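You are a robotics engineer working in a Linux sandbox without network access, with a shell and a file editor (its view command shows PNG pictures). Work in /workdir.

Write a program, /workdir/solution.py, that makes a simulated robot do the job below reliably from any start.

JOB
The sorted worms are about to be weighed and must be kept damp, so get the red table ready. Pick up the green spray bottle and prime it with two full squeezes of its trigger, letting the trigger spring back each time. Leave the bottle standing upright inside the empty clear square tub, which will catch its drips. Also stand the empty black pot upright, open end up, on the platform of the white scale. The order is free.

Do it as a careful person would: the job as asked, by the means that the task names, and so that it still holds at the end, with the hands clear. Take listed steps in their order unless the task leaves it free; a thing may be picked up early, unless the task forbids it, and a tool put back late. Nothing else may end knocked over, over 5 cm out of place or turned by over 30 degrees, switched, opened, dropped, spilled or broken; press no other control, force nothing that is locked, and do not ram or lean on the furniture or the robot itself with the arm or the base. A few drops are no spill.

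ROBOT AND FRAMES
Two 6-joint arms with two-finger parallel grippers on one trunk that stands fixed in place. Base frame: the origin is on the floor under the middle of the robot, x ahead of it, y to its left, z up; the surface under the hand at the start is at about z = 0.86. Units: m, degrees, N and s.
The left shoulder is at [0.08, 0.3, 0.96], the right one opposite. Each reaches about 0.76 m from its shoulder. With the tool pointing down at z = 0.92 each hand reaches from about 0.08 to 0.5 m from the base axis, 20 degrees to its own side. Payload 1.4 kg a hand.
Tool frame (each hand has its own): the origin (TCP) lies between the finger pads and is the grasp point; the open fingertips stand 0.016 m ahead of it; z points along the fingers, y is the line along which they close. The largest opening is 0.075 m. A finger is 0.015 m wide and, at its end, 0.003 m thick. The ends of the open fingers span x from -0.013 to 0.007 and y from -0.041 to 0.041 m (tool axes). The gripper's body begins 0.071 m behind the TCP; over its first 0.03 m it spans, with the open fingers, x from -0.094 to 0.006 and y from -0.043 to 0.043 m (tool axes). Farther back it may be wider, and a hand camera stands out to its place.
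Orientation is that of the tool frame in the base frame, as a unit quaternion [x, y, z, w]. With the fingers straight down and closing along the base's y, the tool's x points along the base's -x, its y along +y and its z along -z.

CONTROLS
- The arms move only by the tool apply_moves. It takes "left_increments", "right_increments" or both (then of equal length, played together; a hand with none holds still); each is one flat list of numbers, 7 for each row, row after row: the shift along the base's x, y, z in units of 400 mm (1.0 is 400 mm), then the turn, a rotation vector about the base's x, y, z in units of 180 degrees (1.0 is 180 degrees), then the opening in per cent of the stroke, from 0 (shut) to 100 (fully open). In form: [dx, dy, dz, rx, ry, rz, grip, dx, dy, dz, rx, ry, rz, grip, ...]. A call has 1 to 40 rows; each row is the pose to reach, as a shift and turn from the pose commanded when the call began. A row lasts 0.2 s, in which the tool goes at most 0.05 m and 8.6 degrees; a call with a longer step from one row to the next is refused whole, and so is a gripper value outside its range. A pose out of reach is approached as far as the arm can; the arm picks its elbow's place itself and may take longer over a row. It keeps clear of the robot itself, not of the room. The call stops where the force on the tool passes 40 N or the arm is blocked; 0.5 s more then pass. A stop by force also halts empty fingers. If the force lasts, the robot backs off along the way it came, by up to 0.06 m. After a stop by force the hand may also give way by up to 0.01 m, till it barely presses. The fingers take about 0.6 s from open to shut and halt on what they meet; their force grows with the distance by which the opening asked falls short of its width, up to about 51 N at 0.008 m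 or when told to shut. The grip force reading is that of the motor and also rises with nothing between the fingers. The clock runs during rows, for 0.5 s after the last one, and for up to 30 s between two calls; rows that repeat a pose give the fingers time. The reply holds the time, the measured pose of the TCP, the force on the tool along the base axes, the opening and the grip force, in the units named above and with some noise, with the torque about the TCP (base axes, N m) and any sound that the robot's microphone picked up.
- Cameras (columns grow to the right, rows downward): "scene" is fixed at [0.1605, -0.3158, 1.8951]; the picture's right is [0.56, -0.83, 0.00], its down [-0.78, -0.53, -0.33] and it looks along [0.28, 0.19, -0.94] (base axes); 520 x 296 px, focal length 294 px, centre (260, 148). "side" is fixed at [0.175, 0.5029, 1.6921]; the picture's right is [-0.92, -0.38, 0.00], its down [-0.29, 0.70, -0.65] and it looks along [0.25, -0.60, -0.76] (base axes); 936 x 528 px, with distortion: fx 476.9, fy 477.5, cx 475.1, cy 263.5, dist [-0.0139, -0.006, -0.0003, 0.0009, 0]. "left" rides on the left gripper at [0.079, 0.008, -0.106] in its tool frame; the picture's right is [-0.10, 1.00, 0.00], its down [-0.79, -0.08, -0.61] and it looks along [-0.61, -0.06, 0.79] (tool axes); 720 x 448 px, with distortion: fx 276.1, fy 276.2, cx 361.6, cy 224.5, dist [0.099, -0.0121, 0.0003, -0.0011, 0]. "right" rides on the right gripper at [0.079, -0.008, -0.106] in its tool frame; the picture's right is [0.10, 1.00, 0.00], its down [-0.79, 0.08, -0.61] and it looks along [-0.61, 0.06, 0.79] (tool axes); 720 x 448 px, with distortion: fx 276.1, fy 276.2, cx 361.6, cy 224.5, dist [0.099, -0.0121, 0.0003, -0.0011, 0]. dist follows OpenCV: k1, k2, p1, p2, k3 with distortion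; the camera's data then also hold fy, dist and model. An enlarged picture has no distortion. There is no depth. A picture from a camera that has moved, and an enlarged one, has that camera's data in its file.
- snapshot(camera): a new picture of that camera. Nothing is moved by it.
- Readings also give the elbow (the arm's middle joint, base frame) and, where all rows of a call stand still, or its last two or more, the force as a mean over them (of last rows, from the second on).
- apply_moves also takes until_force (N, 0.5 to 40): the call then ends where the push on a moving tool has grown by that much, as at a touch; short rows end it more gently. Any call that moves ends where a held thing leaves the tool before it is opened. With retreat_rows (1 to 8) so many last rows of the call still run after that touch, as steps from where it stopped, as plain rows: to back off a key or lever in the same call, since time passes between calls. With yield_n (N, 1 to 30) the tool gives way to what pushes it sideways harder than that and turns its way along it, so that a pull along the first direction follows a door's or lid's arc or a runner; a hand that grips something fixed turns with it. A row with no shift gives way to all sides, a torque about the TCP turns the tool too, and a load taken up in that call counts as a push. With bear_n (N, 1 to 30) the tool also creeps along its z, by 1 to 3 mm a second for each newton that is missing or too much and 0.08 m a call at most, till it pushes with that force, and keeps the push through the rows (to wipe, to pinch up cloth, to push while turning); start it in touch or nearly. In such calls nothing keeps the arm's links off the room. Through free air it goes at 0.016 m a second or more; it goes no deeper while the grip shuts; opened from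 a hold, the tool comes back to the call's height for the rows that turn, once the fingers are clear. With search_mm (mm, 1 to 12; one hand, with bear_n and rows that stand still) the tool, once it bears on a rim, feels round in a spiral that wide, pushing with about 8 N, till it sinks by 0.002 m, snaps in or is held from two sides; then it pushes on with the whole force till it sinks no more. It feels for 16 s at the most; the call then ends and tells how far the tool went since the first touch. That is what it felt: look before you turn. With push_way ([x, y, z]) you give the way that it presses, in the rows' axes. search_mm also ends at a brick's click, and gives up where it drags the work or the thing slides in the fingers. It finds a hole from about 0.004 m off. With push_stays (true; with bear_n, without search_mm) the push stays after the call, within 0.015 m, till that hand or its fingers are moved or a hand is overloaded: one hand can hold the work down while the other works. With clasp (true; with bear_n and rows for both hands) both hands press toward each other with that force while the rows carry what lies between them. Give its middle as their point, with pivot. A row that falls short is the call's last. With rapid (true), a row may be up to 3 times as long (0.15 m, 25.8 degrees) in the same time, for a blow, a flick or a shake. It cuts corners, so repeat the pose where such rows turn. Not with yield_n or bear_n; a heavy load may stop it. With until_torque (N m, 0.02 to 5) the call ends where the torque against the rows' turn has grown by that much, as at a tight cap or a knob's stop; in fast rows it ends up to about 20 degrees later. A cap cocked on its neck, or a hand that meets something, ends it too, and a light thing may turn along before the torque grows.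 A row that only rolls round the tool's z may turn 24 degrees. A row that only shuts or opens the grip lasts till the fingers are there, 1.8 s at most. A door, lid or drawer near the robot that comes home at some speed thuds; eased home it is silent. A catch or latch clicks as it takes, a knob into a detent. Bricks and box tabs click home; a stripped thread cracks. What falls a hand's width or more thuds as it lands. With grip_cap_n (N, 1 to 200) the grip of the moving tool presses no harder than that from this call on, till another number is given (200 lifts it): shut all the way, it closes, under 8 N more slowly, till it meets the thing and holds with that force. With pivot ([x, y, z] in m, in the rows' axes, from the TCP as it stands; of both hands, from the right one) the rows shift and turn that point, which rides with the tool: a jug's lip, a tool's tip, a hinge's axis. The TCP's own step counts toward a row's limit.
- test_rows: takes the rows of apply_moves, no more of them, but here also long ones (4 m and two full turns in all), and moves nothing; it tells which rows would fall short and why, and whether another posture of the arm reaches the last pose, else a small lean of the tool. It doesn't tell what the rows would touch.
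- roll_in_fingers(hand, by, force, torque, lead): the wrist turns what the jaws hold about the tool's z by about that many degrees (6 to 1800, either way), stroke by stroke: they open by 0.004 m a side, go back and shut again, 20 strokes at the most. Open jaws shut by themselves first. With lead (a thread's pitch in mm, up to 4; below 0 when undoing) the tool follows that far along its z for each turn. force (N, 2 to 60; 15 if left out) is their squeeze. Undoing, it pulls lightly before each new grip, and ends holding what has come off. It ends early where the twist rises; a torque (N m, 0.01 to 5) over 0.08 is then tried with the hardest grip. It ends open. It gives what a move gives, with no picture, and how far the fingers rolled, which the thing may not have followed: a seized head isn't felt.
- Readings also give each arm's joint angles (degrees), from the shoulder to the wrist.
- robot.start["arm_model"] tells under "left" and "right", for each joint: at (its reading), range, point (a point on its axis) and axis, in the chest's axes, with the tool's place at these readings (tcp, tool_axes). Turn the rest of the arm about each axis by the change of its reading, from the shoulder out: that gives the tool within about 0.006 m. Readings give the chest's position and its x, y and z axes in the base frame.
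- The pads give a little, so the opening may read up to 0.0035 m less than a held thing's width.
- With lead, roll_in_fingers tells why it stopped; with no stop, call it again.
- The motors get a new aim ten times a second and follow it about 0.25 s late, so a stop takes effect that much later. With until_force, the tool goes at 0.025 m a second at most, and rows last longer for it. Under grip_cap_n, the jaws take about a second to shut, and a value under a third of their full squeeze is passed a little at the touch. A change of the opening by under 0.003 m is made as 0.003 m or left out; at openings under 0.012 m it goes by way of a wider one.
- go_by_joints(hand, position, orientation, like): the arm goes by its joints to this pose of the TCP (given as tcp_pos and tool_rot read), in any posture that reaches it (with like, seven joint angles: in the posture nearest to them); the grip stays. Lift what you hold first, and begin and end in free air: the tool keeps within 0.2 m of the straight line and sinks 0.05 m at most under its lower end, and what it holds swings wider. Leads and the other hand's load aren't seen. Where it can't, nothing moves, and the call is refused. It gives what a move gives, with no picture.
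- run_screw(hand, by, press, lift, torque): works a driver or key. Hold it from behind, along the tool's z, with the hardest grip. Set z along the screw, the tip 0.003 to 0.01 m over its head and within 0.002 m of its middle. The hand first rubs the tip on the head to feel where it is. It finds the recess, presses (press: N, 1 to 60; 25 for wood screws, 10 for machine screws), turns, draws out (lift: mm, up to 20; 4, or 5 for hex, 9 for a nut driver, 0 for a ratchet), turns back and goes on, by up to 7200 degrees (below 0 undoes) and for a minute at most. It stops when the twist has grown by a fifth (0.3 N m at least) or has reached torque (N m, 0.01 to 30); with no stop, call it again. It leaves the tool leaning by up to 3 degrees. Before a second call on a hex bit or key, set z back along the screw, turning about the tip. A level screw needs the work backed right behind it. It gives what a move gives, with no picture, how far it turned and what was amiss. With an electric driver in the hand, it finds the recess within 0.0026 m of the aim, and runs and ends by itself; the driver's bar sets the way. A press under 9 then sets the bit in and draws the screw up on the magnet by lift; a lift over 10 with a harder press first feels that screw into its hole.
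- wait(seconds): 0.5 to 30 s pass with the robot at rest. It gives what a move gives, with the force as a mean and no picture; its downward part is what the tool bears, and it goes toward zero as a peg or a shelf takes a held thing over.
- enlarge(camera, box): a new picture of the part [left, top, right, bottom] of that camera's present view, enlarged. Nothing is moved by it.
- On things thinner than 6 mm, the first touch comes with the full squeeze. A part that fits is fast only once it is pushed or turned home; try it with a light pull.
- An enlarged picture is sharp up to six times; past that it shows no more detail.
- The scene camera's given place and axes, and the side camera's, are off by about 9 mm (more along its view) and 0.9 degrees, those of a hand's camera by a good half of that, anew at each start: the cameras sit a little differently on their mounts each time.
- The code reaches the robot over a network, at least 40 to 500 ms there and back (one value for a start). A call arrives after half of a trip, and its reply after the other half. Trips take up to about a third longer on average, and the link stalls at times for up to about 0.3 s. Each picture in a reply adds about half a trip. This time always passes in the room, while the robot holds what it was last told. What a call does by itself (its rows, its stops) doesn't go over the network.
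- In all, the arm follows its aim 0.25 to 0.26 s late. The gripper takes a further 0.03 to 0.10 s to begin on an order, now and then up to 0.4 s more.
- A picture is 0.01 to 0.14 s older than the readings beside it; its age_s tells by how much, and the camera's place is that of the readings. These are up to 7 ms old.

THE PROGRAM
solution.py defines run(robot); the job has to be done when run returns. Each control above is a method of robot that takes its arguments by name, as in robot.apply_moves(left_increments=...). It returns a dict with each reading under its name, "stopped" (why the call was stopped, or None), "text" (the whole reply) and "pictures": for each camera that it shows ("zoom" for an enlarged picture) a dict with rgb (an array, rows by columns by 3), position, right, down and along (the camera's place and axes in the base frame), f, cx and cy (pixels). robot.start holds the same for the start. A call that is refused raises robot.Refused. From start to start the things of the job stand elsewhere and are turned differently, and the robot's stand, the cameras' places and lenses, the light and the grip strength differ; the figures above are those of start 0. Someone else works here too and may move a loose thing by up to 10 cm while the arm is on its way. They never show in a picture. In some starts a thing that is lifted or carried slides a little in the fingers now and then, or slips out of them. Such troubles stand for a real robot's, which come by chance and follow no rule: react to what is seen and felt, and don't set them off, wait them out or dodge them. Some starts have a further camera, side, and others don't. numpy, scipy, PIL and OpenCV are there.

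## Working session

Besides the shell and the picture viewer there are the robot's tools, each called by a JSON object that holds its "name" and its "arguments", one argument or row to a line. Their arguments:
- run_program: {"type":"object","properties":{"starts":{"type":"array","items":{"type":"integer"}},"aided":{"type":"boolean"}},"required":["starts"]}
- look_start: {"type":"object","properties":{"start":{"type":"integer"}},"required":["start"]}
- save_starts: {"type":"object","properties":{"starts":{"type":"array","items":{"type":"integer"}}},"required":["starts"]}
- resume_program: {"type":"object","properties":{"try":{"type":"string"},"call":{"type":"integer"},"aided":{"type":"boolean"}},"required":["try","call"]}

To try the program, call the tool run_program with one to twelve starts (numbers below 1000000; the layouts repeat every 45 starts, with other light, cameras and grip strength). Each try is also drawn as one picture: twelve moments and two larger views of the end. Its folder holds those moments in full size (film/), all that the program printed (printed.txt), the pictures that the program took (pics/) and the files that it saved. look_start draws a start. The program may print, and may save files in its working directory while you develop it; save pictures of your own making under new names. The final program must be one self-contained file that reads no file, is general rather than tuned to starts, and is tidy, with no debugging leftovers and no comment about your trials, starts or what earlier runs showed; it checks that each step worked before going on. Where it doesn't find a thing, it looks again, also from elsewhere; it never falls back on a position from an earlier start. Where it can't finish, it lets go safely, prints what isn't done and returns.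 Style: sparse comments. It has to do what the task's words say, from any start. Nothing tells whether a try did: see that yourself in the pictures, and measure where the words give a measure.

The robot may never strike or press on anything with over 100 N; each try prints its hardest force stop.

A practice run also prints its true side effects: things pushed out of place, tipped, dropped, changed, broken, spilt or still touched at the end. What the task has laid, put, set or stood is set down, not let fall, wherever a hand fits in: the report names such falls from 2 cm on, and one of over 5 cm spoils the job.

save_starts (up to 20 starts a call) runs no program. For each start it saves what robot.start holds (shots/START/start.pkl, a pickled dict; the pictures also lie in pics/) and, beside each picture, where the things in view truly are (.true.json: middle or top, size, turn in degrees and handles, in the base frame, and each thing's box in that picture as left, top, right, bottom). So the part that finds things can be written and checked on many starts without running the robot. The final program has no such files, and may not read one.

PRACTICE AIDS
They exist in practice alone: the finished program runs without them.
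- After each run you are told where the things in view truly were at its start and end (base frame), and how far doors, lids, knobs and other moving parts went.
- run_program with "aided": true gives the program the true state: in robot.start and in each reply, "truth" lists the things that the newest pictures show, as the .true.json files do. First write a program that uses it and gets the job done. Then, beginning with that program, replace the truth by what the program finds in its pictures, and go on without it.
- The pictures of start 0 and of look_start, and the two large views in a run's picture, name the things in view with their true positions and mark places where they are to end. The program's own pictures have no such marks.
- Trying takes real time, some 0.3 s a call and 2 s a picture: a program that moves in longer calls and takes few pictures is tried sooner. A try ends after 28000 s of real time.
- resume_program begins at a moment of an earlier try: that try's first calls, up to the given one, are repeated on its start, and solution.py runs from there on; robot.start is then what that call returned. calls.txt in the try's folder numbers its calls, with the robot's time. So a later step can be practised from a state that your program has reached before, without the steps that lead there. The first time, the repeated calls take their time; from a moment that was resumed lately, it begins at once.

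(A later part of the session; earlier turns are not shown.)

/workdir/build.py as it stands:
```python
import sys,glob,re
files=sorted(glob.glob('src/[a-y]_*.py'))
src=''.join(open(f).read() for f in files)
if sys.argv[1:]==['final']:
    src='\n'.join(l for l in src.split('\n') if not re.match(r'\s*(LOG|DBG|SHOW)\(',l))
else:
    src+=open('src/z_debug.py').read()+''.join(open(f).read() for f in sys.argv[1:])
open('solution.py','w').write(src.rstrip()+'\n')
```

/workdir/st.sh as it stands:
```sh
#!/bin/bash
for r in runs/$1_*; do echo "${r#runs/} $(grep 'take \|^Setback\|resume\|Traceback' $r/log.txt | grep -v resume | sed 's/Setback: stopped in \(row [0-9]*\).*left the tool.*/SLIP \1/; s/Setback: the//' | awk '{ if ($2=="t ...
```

{"name": "run_program", "arguments": {
  "starts": [126,127,128,130,131,132,133,134,135,136,137,138],
  "aided": false
}}

```text
start 126: the program ran to its end; ended at 291 s after 192 calls; force stops 0; side effects: none; picture: runs/042_start126/film.png
truly, at the start (base frame, m): water mister middle [0.736, -0.284, 0.972], turned -46.0 degrees; water mister trigger middle [0.715, -0.262, 1.04], turned to -0.0 degrees (shut 0.0, open 20.0); weigh tub top [0.393, -0.47, 0.864], turned -134.0 degrees; black pot middle [0.52, 0.202, 0.936], turned -40.0 degrees; scale platform top [0.527, -0.107, 0.889], turned -63.0 degrees; tare key middle [0.482, -0.222, 0.882], slid to -0.0 (shut 0.0, open 0.002); scale middle [0.506, -0.118, 0.875], turned -63.0 degrees; clear weighing tub middle [0.393, -0.47, 0.899], turned -134.0 degrees; scale power key middle [0.408, -0.077, 0.882], slid to -0.0 (shut 0.0, open 0.002)
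truly, at the end (base frame, m): water mister middle [0.41, -0.501, 0.976], turned 118.0 degrees; water mister trigger middle [0.425, -0.528, 1.044], turned to -0.0 degrees (shut 0.0, open 20.0); weigh tub top [0.393, -0.47, 0.864], turned -134.0 degrees; black pot middle [0.528, -0.108, 0.966], turned -92.0 degrees; scale platform top [0.527, -0.107, 0.889], turned -63.0 degrees; clear weighing tub middle [0.393, -0.47, 0.899], turned -134.0 degrees
truly, parts that move: water mister trigger turns from 0 (shut) to 20 (open) degrees: -0 at the start, -0 to 20 on the way, -0 at the end; tare key slides from 0 (shut) to 2 (open) mm: -0 at the start, -0 to -0 on the way, -0 at the end; scale power key slides from 0 (shut) to 2 (open) mm: -0 at the start, -0 to -0 on the way, -0 at the end; small lamp turns from -30 (shut) to 30 (open) degrees: 0 at the start, 0 to 0 on the way, 0 at the end; small lamp knob turns from 0 (shut) to 90 (open) degrees: 90 at the start, 90 to 90 on the way, 90 at the end
The job is done.

start 127: the program ran to its end; ended at 446 s after 268 calls; force stops 0; side effects: none; picture: runs/042_start127/film.png
truly, at the start (base frame, m): water mister middle [0.717, -0.109, 0.972], turned 26.0 degrees; water mister trigger middle [0.69, -0.122, 1.04], turned to -0.0 degrees (shut 0.0, open 20.0); weigh tub top [0.51, -0.158, 0.864], turned 97.0 degrees; black pot middle [0.447, 0.321, 0.936], turned -153.0 degrees; scale platform top [0.767, 0.089, 0.889], turned 78.0 degrees; clear weighing tub middle [0.51, -0.158, 0.899], turned 97.0 degrees; scale middle [0.79, 0.084, 0.875], turned 78.0 degrees; tare key middle [0.874, 0.149, 0.882], slid to -0.0 (shut 0.0, open 0.002); scale power key middle [0.841, -0.009, 0.882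], slid to -0.0 (shut 0.0, open 0.002)
truly, at the end (base frame, m): water mister middle [0.516, -0.174, 0.976], turned -120.0 degrees; water mister trigger middle [0.532, -0.148, 1.044], turned to -0.0 degrees (shut 0.0, open 20.0); weigh tub top [0.506, -0.174, 0.864], turned 92.0 degrees; black pot middle [0.759, 0.087, 0.966], turned -176.0 degrees; scale platform top [0.767, 0.089, 0.889], turned 78.0 degrees
truly, parts that move: water mister trigger turns from 0 (shut) to 20 (open) degrees: -0 at the start, -0 to 20 on the way, -0 at the end; tare key slides from 0 (shut) to 2 (open) mm: -0 at the start, -0 to -0 on the way, -0 at the end; scale power key slides from 0 (shut) to 2 (open) mm: -0 at the start, -0 to -0 on the way, -0 at the end; small lamp turns from -30 (shut) to 30 (open) degrees: 0 at the start, 0 to 0 on the way, 0 at the end
Setback: stopped in row 7 (right hand): the held thing left the tool; the commanded pose is now the measured one
The job is done.

start 128: the program ran to its end; ended at 573 s after 348 calls; force stops 0; side effects: none; picture: runs/042_start128/film.png
truly, at the start (base frame, m): water mister middle [0.641, -0.161, 0.972], turned 26.0 degrees; water mister trigger middle [0.614, -0.174, 1.04], turned to -0.0 degrees (shut 0.0, open 20.0); weigh tub top [0.415, -0.244, 0.864], turned 72.0 degrees; black pot middle [0.386, 0.223, 0.936], turned 179.0 degrees; scale platform top [0.647, 0.074, 0.889], turned 103.0 degrees; clear weighing tub middle [0.415, -0.244, 0.899], turned 72.0 degrees
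truly, at the end (base frame, m): water mister middle [0.426, -0.238, 0.976], turned -137.0 degrees; water mister trigger middle [0.448, -0.217, 1.044], turned to -0.0 degrees (shut 0.0, open 20.0); weigh tub top [0.415, -0.244, 0.864], turned 72.0 degrees; black pot middle [0.654, 0.087, 0.966], turned 146.0 degrees; scale platform top [0.647, 0.074, 0.889], turned 103.0 degrees
truly, parts that move: water mister trigger turns from 0 (shut) to 20 (open) degrees: -0 at the start, -0 to 20 on the way, -0 at the end; scale power key slides from 0 (shut) to 2 (open) mm: -0 at the start, -0 to -0 on the way, -0 at the end; tare key slides from 0 (shut) to 2 (open) mm: -0 at the start, -0 to -0 on the way, -0 at the end; small lamp turns from -30 (shut) to 30 (open) degrees: 0 at the start, 0 to 0 on the way, 0 at the end; big lamp turns from -30 (shut) to 30 (open) degrees: -0 at the start, -0 to -0 on the way, -0 at the end
Setback: the right hand does not get to its place on the bottle
Setback: stopped in row 33 (right hand): the arm was blocked; the commanded pose is now the measured one
Setback: the right hand does not get to its place on the bottle
Setback: stopped in row 35 (right hand): the arm was blocked; the commanded pose is now the measured one
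Setback: the right hand does not get to its place on the bottle
Setback: stopped in row 35 (right hand): the arm was blocked; the commanded pose is now the measured one
Setback: stopped in row 14 (right hand): the arm was blocked; the commanded pose is now the measured one
Setback: stopped in row 14 (right hand): the arm was blocked; the commanded pose is now the measured one
The job is done.

start 130: the program ran to its end; ended at 336 s after 245 calls; force stops 0; side effects: none; picture: runs/042_start130/film.png
truly, at the start (base frame, m): water mister middle [0.799, -0.093, 0.972], turned 89.0 degrees; water mister trigger middle [0.798, -0.124, 1.04], turned to -0.0 degrees (shut 0.0, open 20.0); weigh tub top [0.549, -0.255, 0.864], turned -59.0 degrees; black pot middle [0.663, 0.349, 0.936], turned -13.0 degrees; scale platform top [0.504, 0.078, 0.889], turned 40.0 degrees; clear weighing tub middle [0.549, -0.255, 0.899], turned -59.0 degrees; scale middle [0.519, 0.059, 0.875], turned 40.0 degrees; scale power key middle [0.502, -0.045, 0.882], slid to -0.0 (shut 0.0, open 0.002); tare key middle [0.626, 0.059, 0.882], slid to -0.0 (shut 0.0, open 0.002)
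truly, at the end (base frame, m): water mister middle [0.57, -0.254, 0.976], turned -140.0 degrees; water mister trigger middle [0.594, -0.234, 1.044], turned to -0.0 degrees (shut 0.0, open 20.0); weigh tub top [0.55, -0.255, 0.864], turned -59.0 degrees; black pot middle [0.509, 0.078, 0.966], turned -21.0 degrees; scale platform top [0.504, 0.078, 0.889], turned 40.0 degrees
truly, parts that move: water mister trigger turns from 0 (shut) to 20 (open) degrees: -0 at the start, -0 to 20 on the way, -0 at the end; scale power key slides from 0 (shut) to 2 (open) mm: -0 at the start, -0 to -0 on the way, -0 at the end; tare key slides from 0 (shut) to 2 (open) mm: -0 at the start, -0 to -0 on the way, -0 at the end; big lamp turns from -30 (shut) to 30 (open) degrees: -0 at the start, -0 to -0 on the way, -0 at the end; small lamp turns from -30 (shut) to 30 (open) degrees: 0 at the start, 0 to 0 on the way, 0 at the end; big lamp knob turns from 0 (shut) to 90 (open) degrees: 90 at the start, 90 to 90 on the way, 90 at the end
The job is done.

start 131: the program ran to its end; ended at 321 s after 206 calls; force stops 0; side effects: none; picture: runs/042_start131/film.png
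truly, at the start (base frame, m): water mister middle [0.692, -0.162, 0.972], turned 112.0 degrees; water mister trigger middle [0.704, -0.19, 1.04], turned to -0.0 degrees (shut 0.0, open 20.0); weigh tub top [0.514, -0.289, 0.864], turned -93.0 degrees; black pot middle [0.454, 0.336, 0.936], turned -180.0 degrees; scale platform top [0.477, 0.069, 0.889], turned -25.0 degrees; clear weighing tub middle [0.514, -0.289, 0.899], turned -93.0 degrees; scale power key middle [0.365, 0.02, 0.882], slid to -0.0 (shut 0.0, open 0.002); scale middle [0.467, 0.048, 0.875], turned -25.0 degrees; tare key middle [0.511, -0.049, 0.882], slid to -0.0 (shut 0.0, open 0.002)
truly, at the end (base frame, m): water mister middle [0.52, -0.265, 0.976], turned -128.0 degrees; water mister trigger middle [0.538, -0.241, 1.044], turned to -0.0 degrees (shut 0.0, open 20.0); black pot middle [0.479, 0.067, 0.966], turned 147.0 degrees; scale platform top [0.477, 0.069, 0.889], turned -25.0 degrees
truly, parts that move: water mister trigger turns from 0 (shut) to 20 (open) degrees: -0 at the start, -0 to 20 on the way, -0 at the end; scale power key slides from 0 (shut) to 2 (open) mm: -0 at the start, -0 to -0 on the way, -0 at the end; tare key slides from 0 (shut) to 2 (open) mm: -0 at the start, -0 to -0 on the way, -0 at the end; big lamp turns from -30 (shut) to 30 (open) degrees: -0 at the start, -0 to -0 on the way, -0 at the end; small lamp turns from -30 (shut) to 30 (open) degrees: 0 at the start, 0 to 0 on the way, 0 at the end; big lamp knob turns from 0 (shut) to 90 (open) degrees: 90 at the start, 90 to 90 on the way, 90 at the end
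The job is done.

start 132: the program ran to its end; ended at 326 s after 226 calls; force stops 0; side effects: none; picture: runs/042_start132/film.png
truly, at the start (base frame, m): water mister middle [0.668, -0.107, 0.972], turned -67.0 degrees; water mister trigger middle [0.656, -0.079, 1.04], turned to -0.0 degrees (shut 0.0, open 20.0); weigh tub top [0.5, -0.358, 0.864], turned -9.0 degrees; black pot middle [0.525, 0.303, 0.936], turned -59.0 degrees; scale platform top [0.765, 0.174, 0.889], turned -6.0 degrees; clear weighing tub middle [0.5, -0.358, 0.899], turned -9.0 degrees; scale power key middle [0.675, 0.091, 0.882], slid to -0.0 (shut 0.0, open 0.002)
truly, at the end (base frame, m): water mister middle [0.508, -0.363, 0.976], turned -152.0 degrees; water mister trigger middle [0.535, -0.348, 1.044], turned to -0.0 degrees (shut 0.0, open 20.0); weigh tub top [0.501, -0.358, 0.864], turned -9.0 degrees; black pot middle [0.757, 0.172, 0.966], turned -88.0 degrees
truly, parts that move: water mister trigger turns from 0 (shut) to 20 (open) degrees: -0 at the start, -0 to 20 on the way, -0 at the end; scale power key slides from 0 (shut) to 2 (open) mm: -0 at the start, -0 to -0 on the way, -0 at the end; tare key slides from 0 (shut) to 2 (open) mm: -0 at the start, -0 to -0 on the way, -0 at the end; small lamp turns from -30 (shut) to 30 (open) degrees: 0 at the start, 0 to 0 on the way, 0 at the end; small lamp knob turns from 0 (shut) to 90 (open) degrees: 90 at the start, 90 to 90 on the way, 90 at the end
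Setback: stopped in row 9 (right hand): the held thing left the tool; the commanded pose is now the measured one
The job is done.

start 133: the program ran to its end; ended at 273 s after 200 calls; force stops 0; side effects: none; picture: runs/042_start133/film.png
truly, at the start (base frame, m): water mister middle [0.71, -0.11, 0.972], turned -92.0 degrees; water mister trigger middle [0.711, -0.079, 1.04], turned to -0.0 degrees (shut 0.0, open 20.0); weigh tub top [0.504, -0.191, 0.864], turned -31.0 degrees; black pot middle [0.485, 0.377, 0.936], turned 115.0 degrees; scale platform top [0.757, 0.077, 0.889], turned 100.0 degrees; clear weighing tub middle [0.504, -0.191, 0.899], turned -31.0 degrees
truly, at the end (base frame, m): water mister middle [0.492, -0.177, 0.976], turned -128.0 degrees; water mister trigger middle [0.511, -0.153, 1.044], turned to -0.0 degrees (shut 0.0, open 20.0); black pot middle [0.762, 0.071, 0.966], turned 65.0 degrees
truly, parts that move: water mister trigger turns from 0 (shut) to 20 (open) degrees: -0 at the start, -0 to 20 on the way, -0 at the end; scale power key slides from 0 (shut) to 2 (open) mm: -0 at the start, -0 to -0 on the way, -0 at the end; tare key slides from 0 (shut) to 2 (open) mm: -0 at the start, -0 to -0 on the way, -0 at the end; small lamp turns from -30 (shut) to 30 (open) degrees: 0 at the start, 0 to 0 on the way, 0 at the end
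The job is done.

start 134: the program ran to its end; ended at 609 s after 391 calls; force stops 0; side effects: none; picture: runs/042_start134/film.png
truly, at the start (base frame, m): water mister middle [0.671, -0.084, 0.972], turned 109.0 degrees; water mister trigger middle [0.681, -0.113, 1.04], turned to -0.0 degrees (shut 0.0, open 20.0); weigh tub top [0.481, -0.261, 0.864], turned 132.0 degrees; black pot middle [0.451, 0.362, 0.936], turned 146.0 degrees; scale platform top [0.772, 0.118, 0.889], turned 155.0 degrees; clear weighing tub middle [0.481, -0.261, 0.899], turned 132.0 degrees; tare key middle [0.737, 0.236, 0.882], slid to -0.0 (shut 0.0, open 0.002); scale middle [0.782, 0.139, 0.875], turned 155.0 degrees
truly, at the end (base frame, m): water mister middle [0.481, -0.264, 0.976], turned -139.0 degrees; water mister trigger middle [0.504, -0.244, 1.044], turned to -0.0 degrees (shut 0.0, open 20.0); weigh tub top [0.481, -0.261, 0.864], turned 132.0 degrees; black pot middle [0.797, 0.056, 0.966], turned 161.0 degrees; scale platform top [0.772, 0.118, 0.889], turned 155.0 degrees
truly, parts that move: water mister trigger turns from 0 (shut) to 20 (open) degrees: -0 at the start, -0 to 20 on the way, -0 at the end; tare key slides from 0 (shut) to 2 (open) mm: -0 at the start, -0 to -0 on the way, -0 at the end; scale power key slides from 0 (shut) to 2 (open) mm: -0 at the start, -0 to -0 on the way, -0 at the end; small lamp turns from -30 (shut) to 30 (open) degrees: 0 at the start, 0 to 0 on the way, 0 at the end
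Setback: stopped in row 9 (right hand): the held thing left the tool; the commanded pose is now the measured one
Setback: no grasp of the pot is in reach
Setback: no place from which to look at the pot
Setback: no place from which to look at the pot
Setback: no place from which to look at the pot
Setback: no place from which to look at the pot
Setback: no place from which to look at the pot
Setback: no place from which to look at the pot
Setback: no place from which to look at the pot
Setback: no place from which to look at the pot
Setback: no place from which to look at the pot
Setback: no place from which to look at the pot
Not done: stand the pot on the scale

start 135: the program ran to its end; ended at 286 s after 199 calls; force stops 0; side effects: none; picture: runs/042_start135/film.png
truly, at the start (base frame, m): water mister middle [0.727, -0.163, 0.972], turned -95.0 degrees; water mister trigger middle [0.73, -0.132, 1.04], turned to -0.0 degrees (shut 0.0, open 20.0); weigh tub top [0.421, -0.44, 0.864], turned -55.0 degrees; black pot middle [0.512, 0.267, 0.936], turned -154.0 degrees; scale platform top [0.487, 0.019, 0.889], turned -61.0 degrees; clear weighing tub middle [0.421, -0.44, 0.899], turned -55.0 degrees; tare key middle [0.446, -0.097, 0.882], slid to -0.0 (shut 0.0, open 0.002); scale power key middle [0.367, 0.044, 0.882], slid to -0.0 (shut 0.0, open 0.002); scale middle [0.466, 0.007, 0.875], turned -61.0 degrees
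truly, at the end (base frame, m): water mister middle [0.427, -0.438, 0.976], turned -162.0 degrees; water mister trigger middle [0.456, -0.428, 1.044], turned to -0.0 degrees (shut 0.0, open 20.0); weigh tub top [0.421, -0.44, 0.864], turned -55.0 degrees; black pot middle [0.493, 0.017, 0.966], turned 174.0 degrees; scale platform top [0.487, 0.019, 0.889], turned -61.0 degrees; clear weighing tub middle [0.421, -0.44, 0.899], turned -55.0 degrees
truly, parts that move: water mister trigger turns from 0 (shut) to 20 (open) degrees: -0 at the start, -0 to 20 on the way, -0 at the end; tare key slides from 0 (shut) to 2 (open) mm: -0 at the start, -0 to -0 on the way, -0 at the end; scale power key slides from 0 (shut) to 2 (open) mm: -0 at the start, -0 to -0 on the way, -0 at the end; small lamp turns from -30 (shut) to 30 (open) degrees: 0 at the start, 0 to 0 on the way, 0 at the end; big lamp turns from -30 (shut) to 30 (open) degrees: -0 at the start, -0 to -0 on the way, -0 at the end
The job is done.

start 136: the program ran to its end; ended at 332 s after 196 calls; force stops 0; side effects: none; picture: runs/042_start136/film.png
truly, at the start (base frame, m): water mister middle [0.824, -0.174, 0.972], turned -100.0 degrees; water mister trigger middle [0.83, -0.143, 1.04], turned to -0.0 degrees (shut 0.0, open 20.0); weigh tub top [0.535, -0.436, 0.864], turned 11.0 degrees; black pot middle [0.481, 0.341, 0.936], turned -45.0 degrees; scale platform top [0.713, 0.089, 0.889], turned 105.0 degrees; clear weighing tub middle [0.535, -0.436, 0.899], turned 11.0 degrees
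truly, at the end (base frame, m): water mister middle [0.545, -0.418, 0.976], turned -150.0 degrees; water mister trigger middle [0.572, -0.403, 1.044], turned to -0.0 degrees (shut 0.0, open 20.0); weigh tub top [0.535, -0.436, 0.864], turned 11.0 degrees; black pot middle [0.727, 0.08, 0.966], turned -107.0 degrees; scale platform top [0.713, 0.089, 0.889], turned 104.0 degrees
truly, parts that move: water mister trigger turns from 0 (shut) to 20 (open) degrees: -0 at the start, -0 to 20 on the way, -0 at the end; scale power key slides from 0 (shut) to 2 (open) mm: -0 at the start, -0 to -0 on the way, -0 at the end; tare key slides from 0 (shut) to 2 (open) mm: -0 at the start, -0 to -0 on the way, -0 at the end; small lamp turns from -30 (shut) to 30 (open) degrees: 0 at the start, 0 to 0 on the way, 0 at the end; small lamp knob turns from 0 (shut) to 90 (open) degrees: 90 at the start, 90 to 90 on the way, 90 at the end
The job is done.

start 137: the program ran to its end; ended at 408 s after 290 calls; force stops 0; side effects: none; picture: runs/042_start137/film.png
truly, at the start (base frame, m): water mister middle [0.821, -0.161, 0.972], turned -67.0 degrees; water mister trigger middle [0.809, -0.133, 1.04], turned to -0.0 degrees (shut 0.0, open 20.0); weigh tub top [0.522, -0.243, 0.864], turned 109.0 degrees; black pot middle [0.439, 0.328, 0.936], turned -95.0 degrees; scale platform top [0.587, 0.07, 0.889], turned 22.0 degrees; scale middle [0.596, 0.047, 0.875], turned 22.0 degrees; clear weighing tub middle [0.522, -0.243, 0.899], turned 109.0 degrees; scale power key middle [0.547, -0.047, 0.882], slid to -0.0 (shut 0.0, open 0.002); tare key middle [0.697, 0.015, 0.882], slid to -0.0 (shut 0.0, open 0.002)
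truly, at the end (base frame, m): water mister middle [0.537, -0.239, 0.976], turned -129.0 degrees; water mister trigger middle [0.556, -0.215, 1.044], turned to -0.0 degrees (shut 0.0, open 20.0); weigh tub top [0.522, -0.243, 0.864], turned 109.0 degrees; black pot middle [0.592, 0.067, 0.966], turned -126.0 degrees; scale platform top [0.587, 0.07, 0.889], turned 22.0 degrees
truly, parts that move: water mister trigger turns from 0 (shut) to 20 (open) degrees: -0 at the start, -0 to 20 on the way, -0 at the end; scale power key slides from 0 (shut) to 2 (open) mm: -0 at the start, -0 to -0 on the way, -0 at the end; tare key slides from 0 (shut) to 2 (open) mm: -0 at the start, -0 to -0 on the way, -0 at the end; small lamp turns from -30 (shut) to 30 (open) degrees: 0 at the start, 0 to 0 on the way, 0 at the end; small lamp knob turns from 0 (shut) to 90 (open) degrees: 90 at the start, 90 to 90 on the way, 90 at the end
Setback: stopped in row 14 (right hand): the held thing left the tool; the commanded pose is now the measured one
Setback: stopped in row 9 (right hand): the held thing left the tool; the commanded pose is now the measured one
Setback: stopped in row 9 (right hand): the held thing left the tool; the commanded pose is now the measured one
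The job is done.

start 138: the program ran to its end; ended at 355 s after 219 calls; force stops 0; side effects: none; picture: runs/042_start138/film.png
truly, at the start (base frame, m): water mister middle [0.744, -0.107, 0.972], turned 8.0 degrees; water mister trigger middle [0.713, -0.111, 1.04], turned to -0.0 degrees (shut 0.0, open 20.0); weigh tub top [0.462, -0.33, 0.864], turned -96.0 degrees; black pot middle [0.383, 0.167, 0.936], turned 9.0 degrees; scale platform top [0.652, 0.076, 0.889], turned 98.0 degrees; clear weighing tub middle [0.462, -0.33, 0.899], turned -96.0 degrees
truly, at the end (base frame, m): water mister middle [0.454, -0.341, 0.976], turned -140.0 degrees; water mister trigger middle [0.478, -0.321, 1.044], turned to -0.0 degrees (shut 0.0, open 20.0); weigh tub top [0.463, -0.33, 0.864], turned -96.0 degrees; black pot middle [0.658, 0.071, 0.966], turned -54.0 degrees; scale platform top [0.652, 0.076, 0.889], turned 98.0 degrees
truly, parts that move: water mister trigger turns from 0 (shut) to 20 (open) degrees: -0 at the start, -0 to 20 on the way, -0 at the end; scale power key slides from 0 (shut) to 2 (open) mm: -0 at the start, -0 to -0 on the way, -0 at the end; tare key slides from 0 (shut) to 2 (open) mm: -0 at the start, -0 to -0 on the way, -0 at the end; small lamp turns from -30 (shut) to 30 (open) degrees: 0 at the start, 0 to 0 on the way, 0 at the end
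The job is done.
```

```bash
cd /workdir && cp solution.py final_042.py; cat runs/042_start134/calls.txt | cut -c1-150 | sed -n 100,200p
```

```text
100 205.1 s apply_moves
101 205.6 s snapshot
102 209.0 s apply_moves
103 210.4 s apply_moves
104 210.8 s snapshot
105 213.9 s apply_moves
106 214.4 s snapshot
107 216.6 s apply_moves
108 218.4 s apply_moves
109 219.8 s apply_moves
110 221.3 s apply_moves
111 222.6 s apply_moves
112 224.0 s apply_moves
113 224.4 s snapshot
114 226.8 s apply_moves
115 228.5 s apply_moves
116 230.2 s apply_moves
117 233.7 s apply_moves
118 240.5 s apply_moves
119 241.2 s snapshot
120 242.1 s snapshot
121 242.8 s enlarge
122 243.8 s snapshot
123 244.5 s enlarge
124 248.6 s apply_moves
125 249.8 s go_by_joints
126 250.9 s go_by_joints
127 252.8 s apply_moves
128 255.7 s apply_moves
129 261.2 s apply_moves
130 261.6 s snapshot
131 262.5 s enlarge
132 263.4 s enlarge
133 264.3 s enlarge
134 265.2 s enlarge
135 265.8 s snapshot
136 267.0 s enlarge
137 268.0 s enlarge
138 269.0 s enlarge
139 270.0 s enlarge
140 275.7 s apply_moves
141 276.2 s snapshot
142 277.0 s snapshot
143 277.7 s enlarge
144 278.6 s snapshot
145 279.2 s enlarge
146 283.0 s apply_moves
147 283.5 s snapshot
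148 285.1 s apply_moves
149 286.5 s apply_moves
150 289.4 s apply_moves
151 290.8 s apply_moves
152 291.2 s snapshot
153 293.6 s apply_moves
154 294.0 s snapshot
155 294.9 s snapshot
156 295.5 s enlarge
157 296.6 s snapshot
158 297.3 s enlarge
159 304.9 s apply_moves
160 305.4 s snapshot
161 306.3 s snapshot
162 308.4 s apply_moves
163 309.7 s apply_moves
164 313.1 s apply_moves
165 315.9 s apply_moves
166 319.7 s apply_moves
167 321.4 s apply_moves
168 323.2 s apply_moves
169 325.0 s apply_moves
170 327.4 s apply_moves
171 330.2 s apply_moves
172 335.6 s apply_moves
173 336.0 s snapshot
174 336.9 s enlarge
175 337.9 s enlarge
176 338.8 s enlarge
177 339.7 s enlarge
178 340.5 s snapshot
179 341.6 s enlarge
180 343.9 s enlarge
181 344.7 s enlarge
182 345.7 s enlarge
183 346.6 s enlarge
184 347.6 s enlarge
185 348.6 s enlarge
186 354.2 s apply_moves
187 354.6 s snapshot
188 355.6 s snapshot
189 356.3 s enlarge
190 356.9 s snapshot
191 357.8 s enlarge
192 363.5 s apply_moves
193 363.9 s snapshot
194 366.3 s apply_moves
195 367.6 s apply_moves
196 370.0 s apply_moves
197 371.4 s apply_moves
198 371.9 s snapshot
199 374.4 s apply_moves
200 374.9 s snapshot
```

View /workdir/runs/042_start134/film.png

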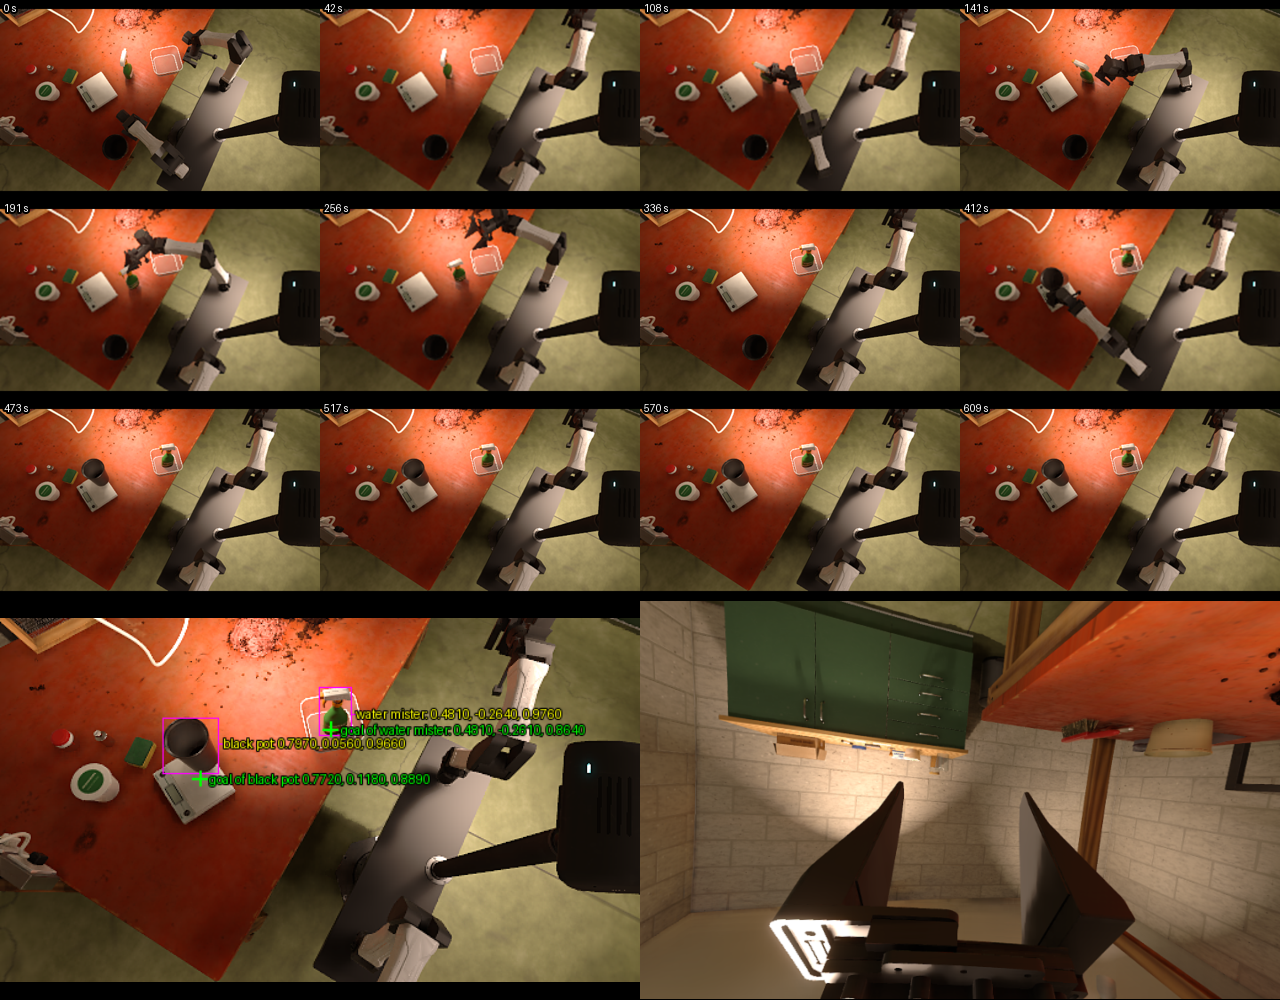

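View /workdir/runs/042_start128/film.png

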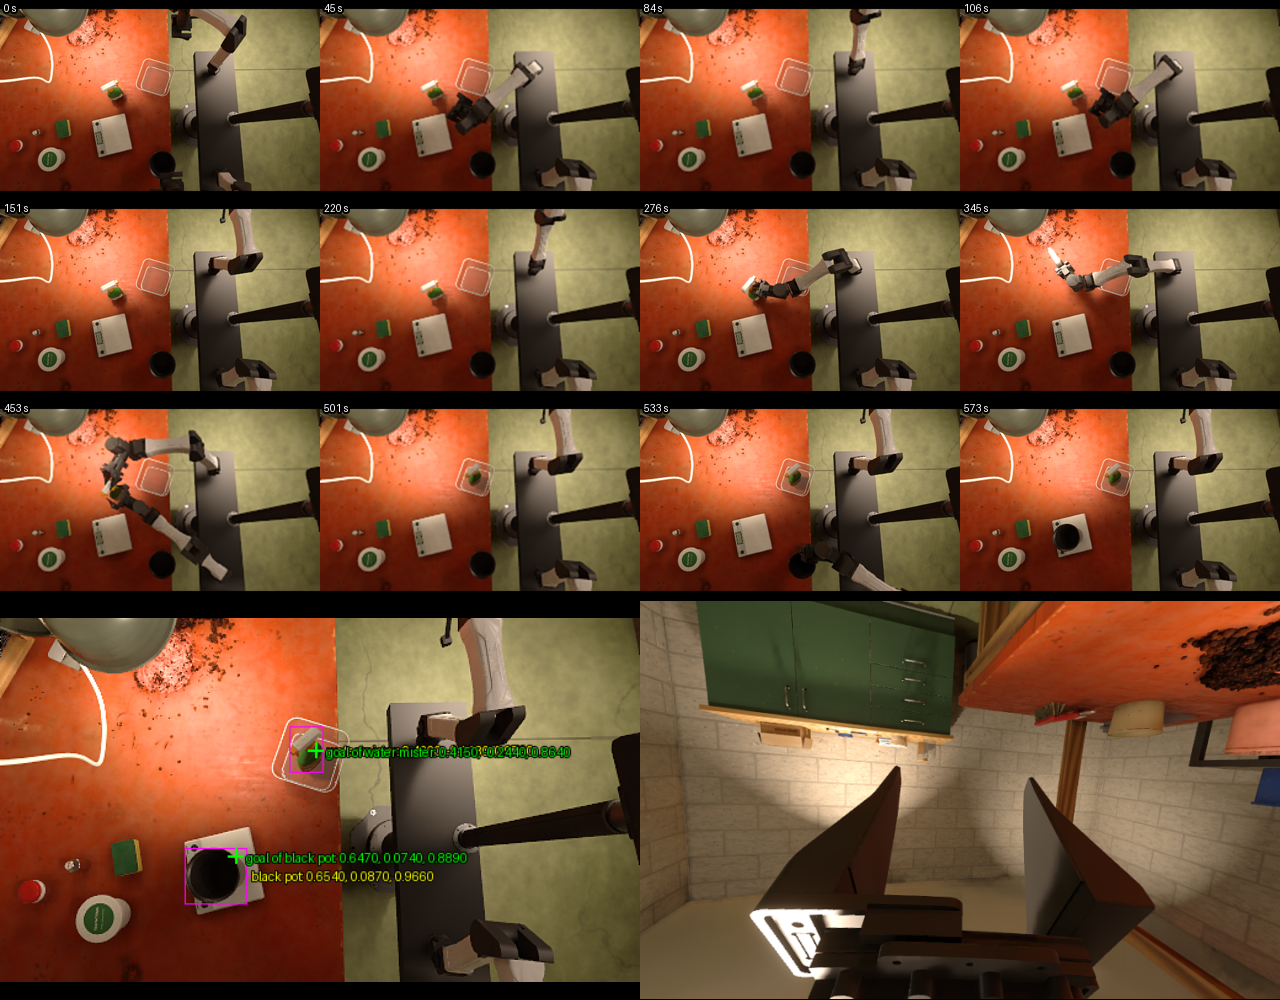

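```bash
cd /workdir && python3 build.py
```

```text
(no output)
```

{"name": "run_program", "arguments": {
  "starts": [134,128,137,127],
  "aided": false
}}

```text
start 134: the program ran to its end; ended at 362 s after 190 calls; force stops 0; side effects: none; picture: runs/043_start134/film.png
truly, at the start (base frame, m): water mister middle [0.671, -0.084, 0.972], turned 109.0 degrees; water mister trigger middle [0.681, -0.113, 1.04], turned to -0.0 degrees (shut 0.0, open 20.0); weigh tub top [0.481, -0.261, 0.864], turned 132.0 degrees; black pot middle [0.451, 0.362, 0.936], turned 146.0 degrees; scale platform top [0.772, 0.118, 0.889], turned 155.0 degrees; clear weighing tub middle [0.481, -0.261, 0.899], turned 132.0 degrees; tare key middle [0.737, 0.236, 0.882], slid to -0.0 (shut 0.0, open 0.002); scale middle [0.782, 0.139, 0.875], turned 155.0 degrees
truly, at the end (base frame, m): water mister middle [0.479, -0.255, 0.976], turned -139.0 degrees; water mister trigger middle [0.502, -0.235, 1.044], turned to -0.0 degrees (shut 0.0, open 20.0); weigh tub top [0.482, -0.261, 0.864], turned 132.0 degrees; black pot middle [0.757, 0.123, 0.966], turned 112.0 degrees
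truly, parts that move: water mister trigger turns from 0 (shut) to 20 (open) degrees: -0 at the start, -0 to 20 on the way, -0 at the end; tare key slides from 0 (shut) to 2 (open) mm: -0 at the start, -0 to -0 on the way, -0 at the end; scale power key slides from 0 (shut) to 2 (open) mm: -0 at the start, -0 to -0 on the way, -0 at the end; small lamp turns from -30 (shut) to 30 (open) degrees: 0 at the start, 0 to 0 on the way, 0 at the end; small lamp knob turns from 0 (shut) to 90 (open) degrees: 90 at the start, 90 to 90 on the way, 90 at the end
The job is done.

start 128: the program ran to its end; ended at 578 s after 356 calls; force stops 0; side effects: none; picture: runs/043_start128/film.png
truly, at the start (base frame, m): water mister middle [0.641, -0.161, 0.972], turned 26.0 degrees; water mister trigger middle [0.614, -0.174, 1.04], turned to -0.0 degrees (shut 0.0, open 20.0); weigh tub top [0.415, -0.244, 0.864], turned 72.0 degrees; black pot middle [0.386, 0.223, 0.936], turned 179.0 degrees; scale platform top [0.647, 0.074, 0.889], turned 103.0 degrees; clear weighing tub middle [0.415, -0.244, 0.899], turned 72.0 degrees
truly, at the end (base frame, m): water mister middle [0.424, -0.234, 0.976], turned -138.0 degrees; water mister trigger middle [0.446, -0.213, 1.044], turned to -0.0 degrees (shut 0.0, open 20.0); black pot middle [0.654, 0.076, 0.966], turned 139.0 degrees; scale platform top [0.647, 0.074, 0.889], turned 103.0 degrees
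truly, parts that move: water mister trigger turns from 0 (shut) to 20 (open) degrees: -0 at the start, -0 to 20 on the way, -0 at the end; scale power key slides from 0 (shut) to 2 (open) mm: -0 at the start, -0 to -0 on the way, -0 at the end; tare key slides from 0 (shut) to 2 (open) mm: -0 at the start, -0 to -0 on the way, -0 at the end; small lamp turns from -30 (shut) to 30 (open) degrees: 0 at the start, 0 to 0 on the way, 0 at the end; big lamp turns from -30 (shut) to 30 (open) degrees: -0 at the start, -0 to -0 on the way, -0 at the end
The job is done.

start 137: the program ran to its end; ended at 322 s after 225 calls; force stops 0; side effects: none; picture: runs/043_start137/film.png
truly, at the start (base frame, m): water mister middle [0.821, -0.161, 0.972], turned -67.0 degrees; water mister trigger middle [0.809, -0.133, 1.04], turned to -0.0 degrees (shut 0.0, open 20.0); weigh tub top [0.522, -0.243, 0.864], turned 109.0 degrees; black pot middle [0.439, 0.328, 0.936], turned -95.0 degrees; scale platform top [0.587, 0.07, 0.889], turned 22.0 degrees; scale middle [0.596, 0.047, 0.875], turned 22.0 degrees; clear weighing tub middle [0.522, -0.243, 0.899], turned 109.0 degrees; scale power key middle [0.547, -0.047, 0.882], slid to -0.0 (shut 0.0, open 0.002); tare key middle [0.697, 0.015, 0.882], slid to -0.0 (shut 0.0, open 0.002)
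truly, at the end (base frame, m): water mister middle [0.542, -0.245, 0.976], turned -142.0 degrees; water mister trigger middle [0.566, -0.226, 1.044], turned to -0.0 degrees (shut 0.0, open 20.0); weigh tub top [0.522, -0.243, 0.864], turned 109.0 degrees; black pot middle [0.589, 0.068, 0.966], turned -106.0 degrees; scale platform top [0.587, 0.07, 0.889], turned 22.0 degrees
truly, parts that move: water mister trigger turns from 0 (shut) to 20 (open) degrees: -0 at the start, -0 to 20 on the way, -0 at the end; scale power key slides from 0 (shut) to 2 (open) mm: -0 at the start, -0 to -0 on the way, -0 at the end; tare key slides from 0 (shut) to 2 (open) mm: -0 at the start, -0 to -0 on the way, -0 at the end; small lamp turns from -30 (shut) to 30 (open) degrees: 0 at the start, 0 to 0 on the way, 0 at the end; big lamp turns from -30 (shut) to 30 (open) degrees: -0 at the start, -0 to -0 on the way, -0 at the end; small lamp knob turns from 0 (shut) to 90 (open) degrees: 90 at the start, 90 to 90 on the way, 90 at the end
The job is done.

start 127: the program ran to its end; ended at 478 s after 290 calls; force stops 0; side effects: none; picture: runs/043_start127/film.png
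truly, at the start (base frame, m): water mister middle [0.717, -0.109, 0.972], turned 26.0 degrees; water mister trigger middle [0.69, -0.122, 1.04], turned to -0.0 degrees (shut 0.0, open 20.0); weigh tub top [0.51, -0.158, 0.864], turned 97.0 degrees; black pot middle [0.447, 0.321, 0.936], turned -153.0 degrees; scale platform top [0.767, 0.089, 0.889], turned 78.0 degrees; clear weighing tub middle [0.51, -0.158, 0.899], turned 97.0 degrees; scale middle [0.79, 0.084, 0.875], turned 78.0 degrees; tare key middle [0.874, 0.149, 0.882], slid to -0.0 (shut 0.0, open 0.002); scale power key middle [0.841, -0.009, 0.882], slid to -0.0 (shut 0.0, open 0.002)
truly, at the end (base frame, m): water mister middle [0.511, -0.172, 0.976], turned -129.0 degrees; water mister trigger middle [0.53, -0.148, 1.044], turned to -0.0 degrees (shut 0.0, open 20.0); weigh tub top [0.505, -0.163, 0.864], turned 97.0 degrees; black pot middle [0.782, 0.088, 0.966], turned -140.0 degrees; scale platform top [0.767, 0.089, 0.889], turned 78.0 degrees
truly, parts that move: water mister trigger turns from 0 (shut) to 20 (open) degrees: -0 at the start, -0 to 20 on the way, -0 at the end; tare key slides from 0 (shut) to 2 (open) mm: -0 at the start, -0 to -0 on the way, -0 at the end; scale power key slides from 0 (shut) to 2 (open) mm: -0 at the start, -0 to -0 on the way, -0 at the end; small lamp turns from -30 (shut) to 30 (open) degrees: 0 at the start, 0 to 0 on the way, 0 at the end; big lamp turns from -30 (shut) to 30 (open) degrees: -0 at the start, -0 to -0 on the way, -0 at the end; small lamp knob turns from 0 (shut) to 90 (open) degrees: 90 at the start, 90 to 90 on the way, 90 at the end
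The job is done.
```

```bash
cd /workdir && ./st.sh 043; sed -n 1,75p runs/043_start128/log.txt | cut -c1-230
```

```text
043_start127 rb14,a130 rb14,a70 rb20,a0 [SLIP row 3] rb20,a0 lp14,a30  | The job is done.
043_start128 rb14,a110 [ right hand does not get to its place on the bottle] [Setback: stopped in row 35 (right hand): the arm was blocked] rb14,a110 [ right hand does not get to its place on the bottle] [Setback: stopped in row 32 (right hand): the arm was blocked] rb14,a110 [ right hand does not get to its place on the bottle] [Setback: stopped in row 32 (right hand): the arm was blocked] [Setback: stopped in row 13 (right hand): the arm was blocked] [Setback: stopped in row 15 (right hand): the arm was blocked] [Setback: stopped in row 14 (right hand): the arm was blocked] rb14,a130 rb14,a10 rb20,a0 lp14,a0  | The job is done.
043_start134 lb14,a10 rb20,a0 lp14,a-15  | The job is done.
043_start137 rb14,a-100 rb14,a-10 rb20,a0 lp14,a0  | The job is done.
13s parked left [ 2.1 -1.4  0.8]
13s calibrate left 0.8969 [ 2.9 -0.2 -2. ]
19s parked right [ 1.2 -0.5 -0.6]
19s calibrate right 0.9463 [1.6 0.2 1.1]
   #1 scene bottle 0.67 (0.662,-0.124,0.858 y-153 t1) d[ 0.6  2.9 -1.8]
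   #2 scene pot 0.63 (0.396,0.256,0.865 y-2 t1) d[0.1 0.2 5.5]
   #3 scene scale 0.98 (0.681,0.113,0.869 y103 t0) d[-2.2  0.3  7.8]
   #4 scene tub 0.92 (0.428,-0.210,0.859 y72 t2) d[ 0.4  1.1 -0.3]
   #5 side bottle 0.62 (0.662,-0.154,0.851 y-153 t1) d[-1.2 -9.5 -7. ]
   #6 side pot 0.40 (0.399,0.227,0.852 y10 t0) d[-2.7 -3.7 -6.6]
   #7 side scale 0.90 (0.683,0.089,0.859 y103 t1) d[ 0.1 -0.5 -0.7]
   #8 side tub 0.95 (0.432,-0.235,0.852 y72 t1) d[-1.1 -4.  -3.3]
19s observe {bottle:(0.663,-0.139,0.859 y-153 t0) pot:(0.401,0.238,0.859 y-2 t0) scale:(0.683,0.096,0.860 y103 t0) tub:(0.432,-0.225,0.857 y72 t0)} {bottle:2 pot:2 scale:2 tub:2}
   #9 track bottle 0.55 (0.651,-0.161,0.864 y-156 t0) d[-12.2 -22.4   5. ]
   #10 scene align bottle 0.55 (0.662,-0.124,0.855 y-154 t2) d[-1.8  1.9 -4.9]
42s align scene bottle 0.5461 [-11.  -37.7   0. ]
   #11 side align bottle 0.60 (0.663,-0.152,0.852 y-153 t1) d[ -1.3 -12.1  -8.1]
42s align side bottle 0.5986 [-13.9 -18.1   0. ]
42s observe {bottle:(0.650,-0.161,0.860 y-156 t0) pot:(0.387,0.217,0.859 y-2 t0) scale:(0.671,0.074,0.860 y103 t0) tub:(0.418,-0.248,0.858 y72 t0)} {}
42s take bottle right z0.143 a110 p-0
   #12 track bottle 0.62 (0.651,-0.160,0.864 y-155 t1) d[ 0.3  1.4 -0.2]
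   #13 track bottle 0.62 (0.651,-0.159,0.864 y-155 t1) d[-0.4  1.   0. ]
   #14 track bottle 0.63 (0.651,-0.158,0.864 y-155 t2) d[0.2 0.5 0.3]
   #15 track bottle 0.63 (0.651,-0.158,0.864 y-155 t2) d[-0.2  0.4 -0. ]
63s grasp error [ 50.5 -65.1 -83.6] [ 3.9 -8.   1.9]
   #16 track bottle 0.63 (0.650,-0.157,0.864 y-155 t2) d[-0.2  0.2 -0.1]
65s grasp error [ 50.3 -64.8 -83.6] [ 3.9 -8.   1.8]
   #17 track bottle 0.64 (0.650,-0.157,0.864 y-155 t2) d[-0.   0.2  0. ]
66s grasp error [ 50.3 -64.8 -83.6] [ 3.9 -8.   2. ]
   #18 track bottle 0.63 (0.650,-0.157,0.864 y-155 t2) d[-0.2  0.2  0. ]
68s grasp error [ 50.3 -64.6 -83.5] [ 3.9 -8.   1.9]
Setback: the right hand does not get to its place on the bottle
70s let go [-50.4  64.8  83.5]
  STOPPED stopped in row 35 (right hand): the arm was blocked; the commanded pose is now the measured one
  TEXT stops so far: 1
  TEXT stopped in row 35 (right hand): the arm was blocked; the commanded pose is now the measured one
81s resume left [ 0.1 -0.   0.6]
81s resume right [-0.5 -0.1  1.4]
Setback: stopped in row 35 (right hand): the arm was blocked; the commanded pose is now the measured one
  TEXT stops so far: 1
87s parked right [-0.2  1.2 -1.2]
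   #19 scene bottle 0.58 (0.662,-0.124,0.857 y-153 t1) d[ 0.4  4.1 -2.5]
   #20 scene pot 0.63 (0.396,0.256,0.865 y-1 t1) d[0.6 0.  5.7]
   #21 scene scale 0.97 (0.681,0.113,0.869 y103 t0) d[-3.1 -0.3  8.3]
   #22 scene tub 0.92 (0.428,-0.210,0.859 y72 t2) d[ 0.9  1.2 -0.3]
   #23 side bottle 0.63 (0.662,-0.154,0.851 y-153 t1) d[-1.2 -9.7 -7.1]
   #24 side pot 0.40 (0.399,0.227,0.852 y3 t0) d[-2.5 -3.6 -6.4]
   #25 side scale 0.90 (0.683,0.089,0.859 y103 t1) d[ 0.2 -0.3 -0.5]
   #26 side tub 0.95 (0.432,-0.235,0.852 y72 t1) d[-1.1 -3.7 -3.1]
87s observe {bottle:(0.650,-0.162,0.859 y-153 t0) pot:(0.387,0.217,0.859 y-1 t0) scale:(0.671,0.074,0.860 y103 t0) tub:(0.418,-0.248,0.858 y72 t0)} {bottle:2 pot:2 scale:2 tub:2}
  TEXT stops so far: 1
   #27 track bottle 0.60 (0.651,-0.162,0.864 y-156 t1) d[1.2 0.1 4.4]
   #28 scene align bottle 0.55 (0.663,-0.124,0.854 y-154 t2) d[ 3.1  5.8 -6.1]
102s align scene bottle 0.5451 [-12.6 -37.6   0. ]
   #29 side align bottle 0.59 (0.663,-0.151,0.852 y-152 t1) d[ 0.5 -9.  -8. ]
102s align side bottle 0.5948 [-15.5 -18.2   0. ]
102s observe {bottle:(0.649,-0.161,0.860 y-156 t0) pot:(0.385,0.217,0.859 y-1 t0) scale:(0.669,0.074,0.860 y103 t0) tub:(0.416,-0.248,0.858 y72 t0)} {}
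102s take bottle right z0.143 a110 p-0
  TEXT stops so far: 1
   #30 track bottle 0.61 (0.650,-0.160,0.863 y-155 t1) d[-1.1  1.9 -0.7]
  TEXT stops so far: 1
   #31 track bottle 0.64 (0.650,-0.159,0.864 y-156 t1) d[-0.4  0.8  1.4]
  TEXT stops so far: 1
   #32 track bottle 0.64 (0.650,-0.159,0.864 y-155 t1) d[ 0.1 -0.4  0. ]
  TEXT stops so far: 1
  TEXT stops so far: 1
   #33 track bottle 0.63 (0.650,-0.159,0.865 y-155 t1) d[-0.   0.4  0. ]
124s grasp error [ 49.4 -67.9 -63.7] [ 3.9 -7.8  2.8]
  TEXT stops so far: 1
   #34 track bottle 0.63 (0.649,-0.159,0.864 y-155 t1) d[-0.7  0.2 -0.2]
126s grasp error [ 48.8 -67.4 -63.8] [ 3.8 -7.8  3. ]
  TEXT stops so far: 1
   #35 track bottle 0.65 (0.650,-0.159,0.864 y-155 t1) d[ 0.3 -0.1  0.1]
127s grasp error [ 49.2 -67.7 -63.7] [ 3.8 -7.7  3.1]
  TEXT stops so far: 1
```

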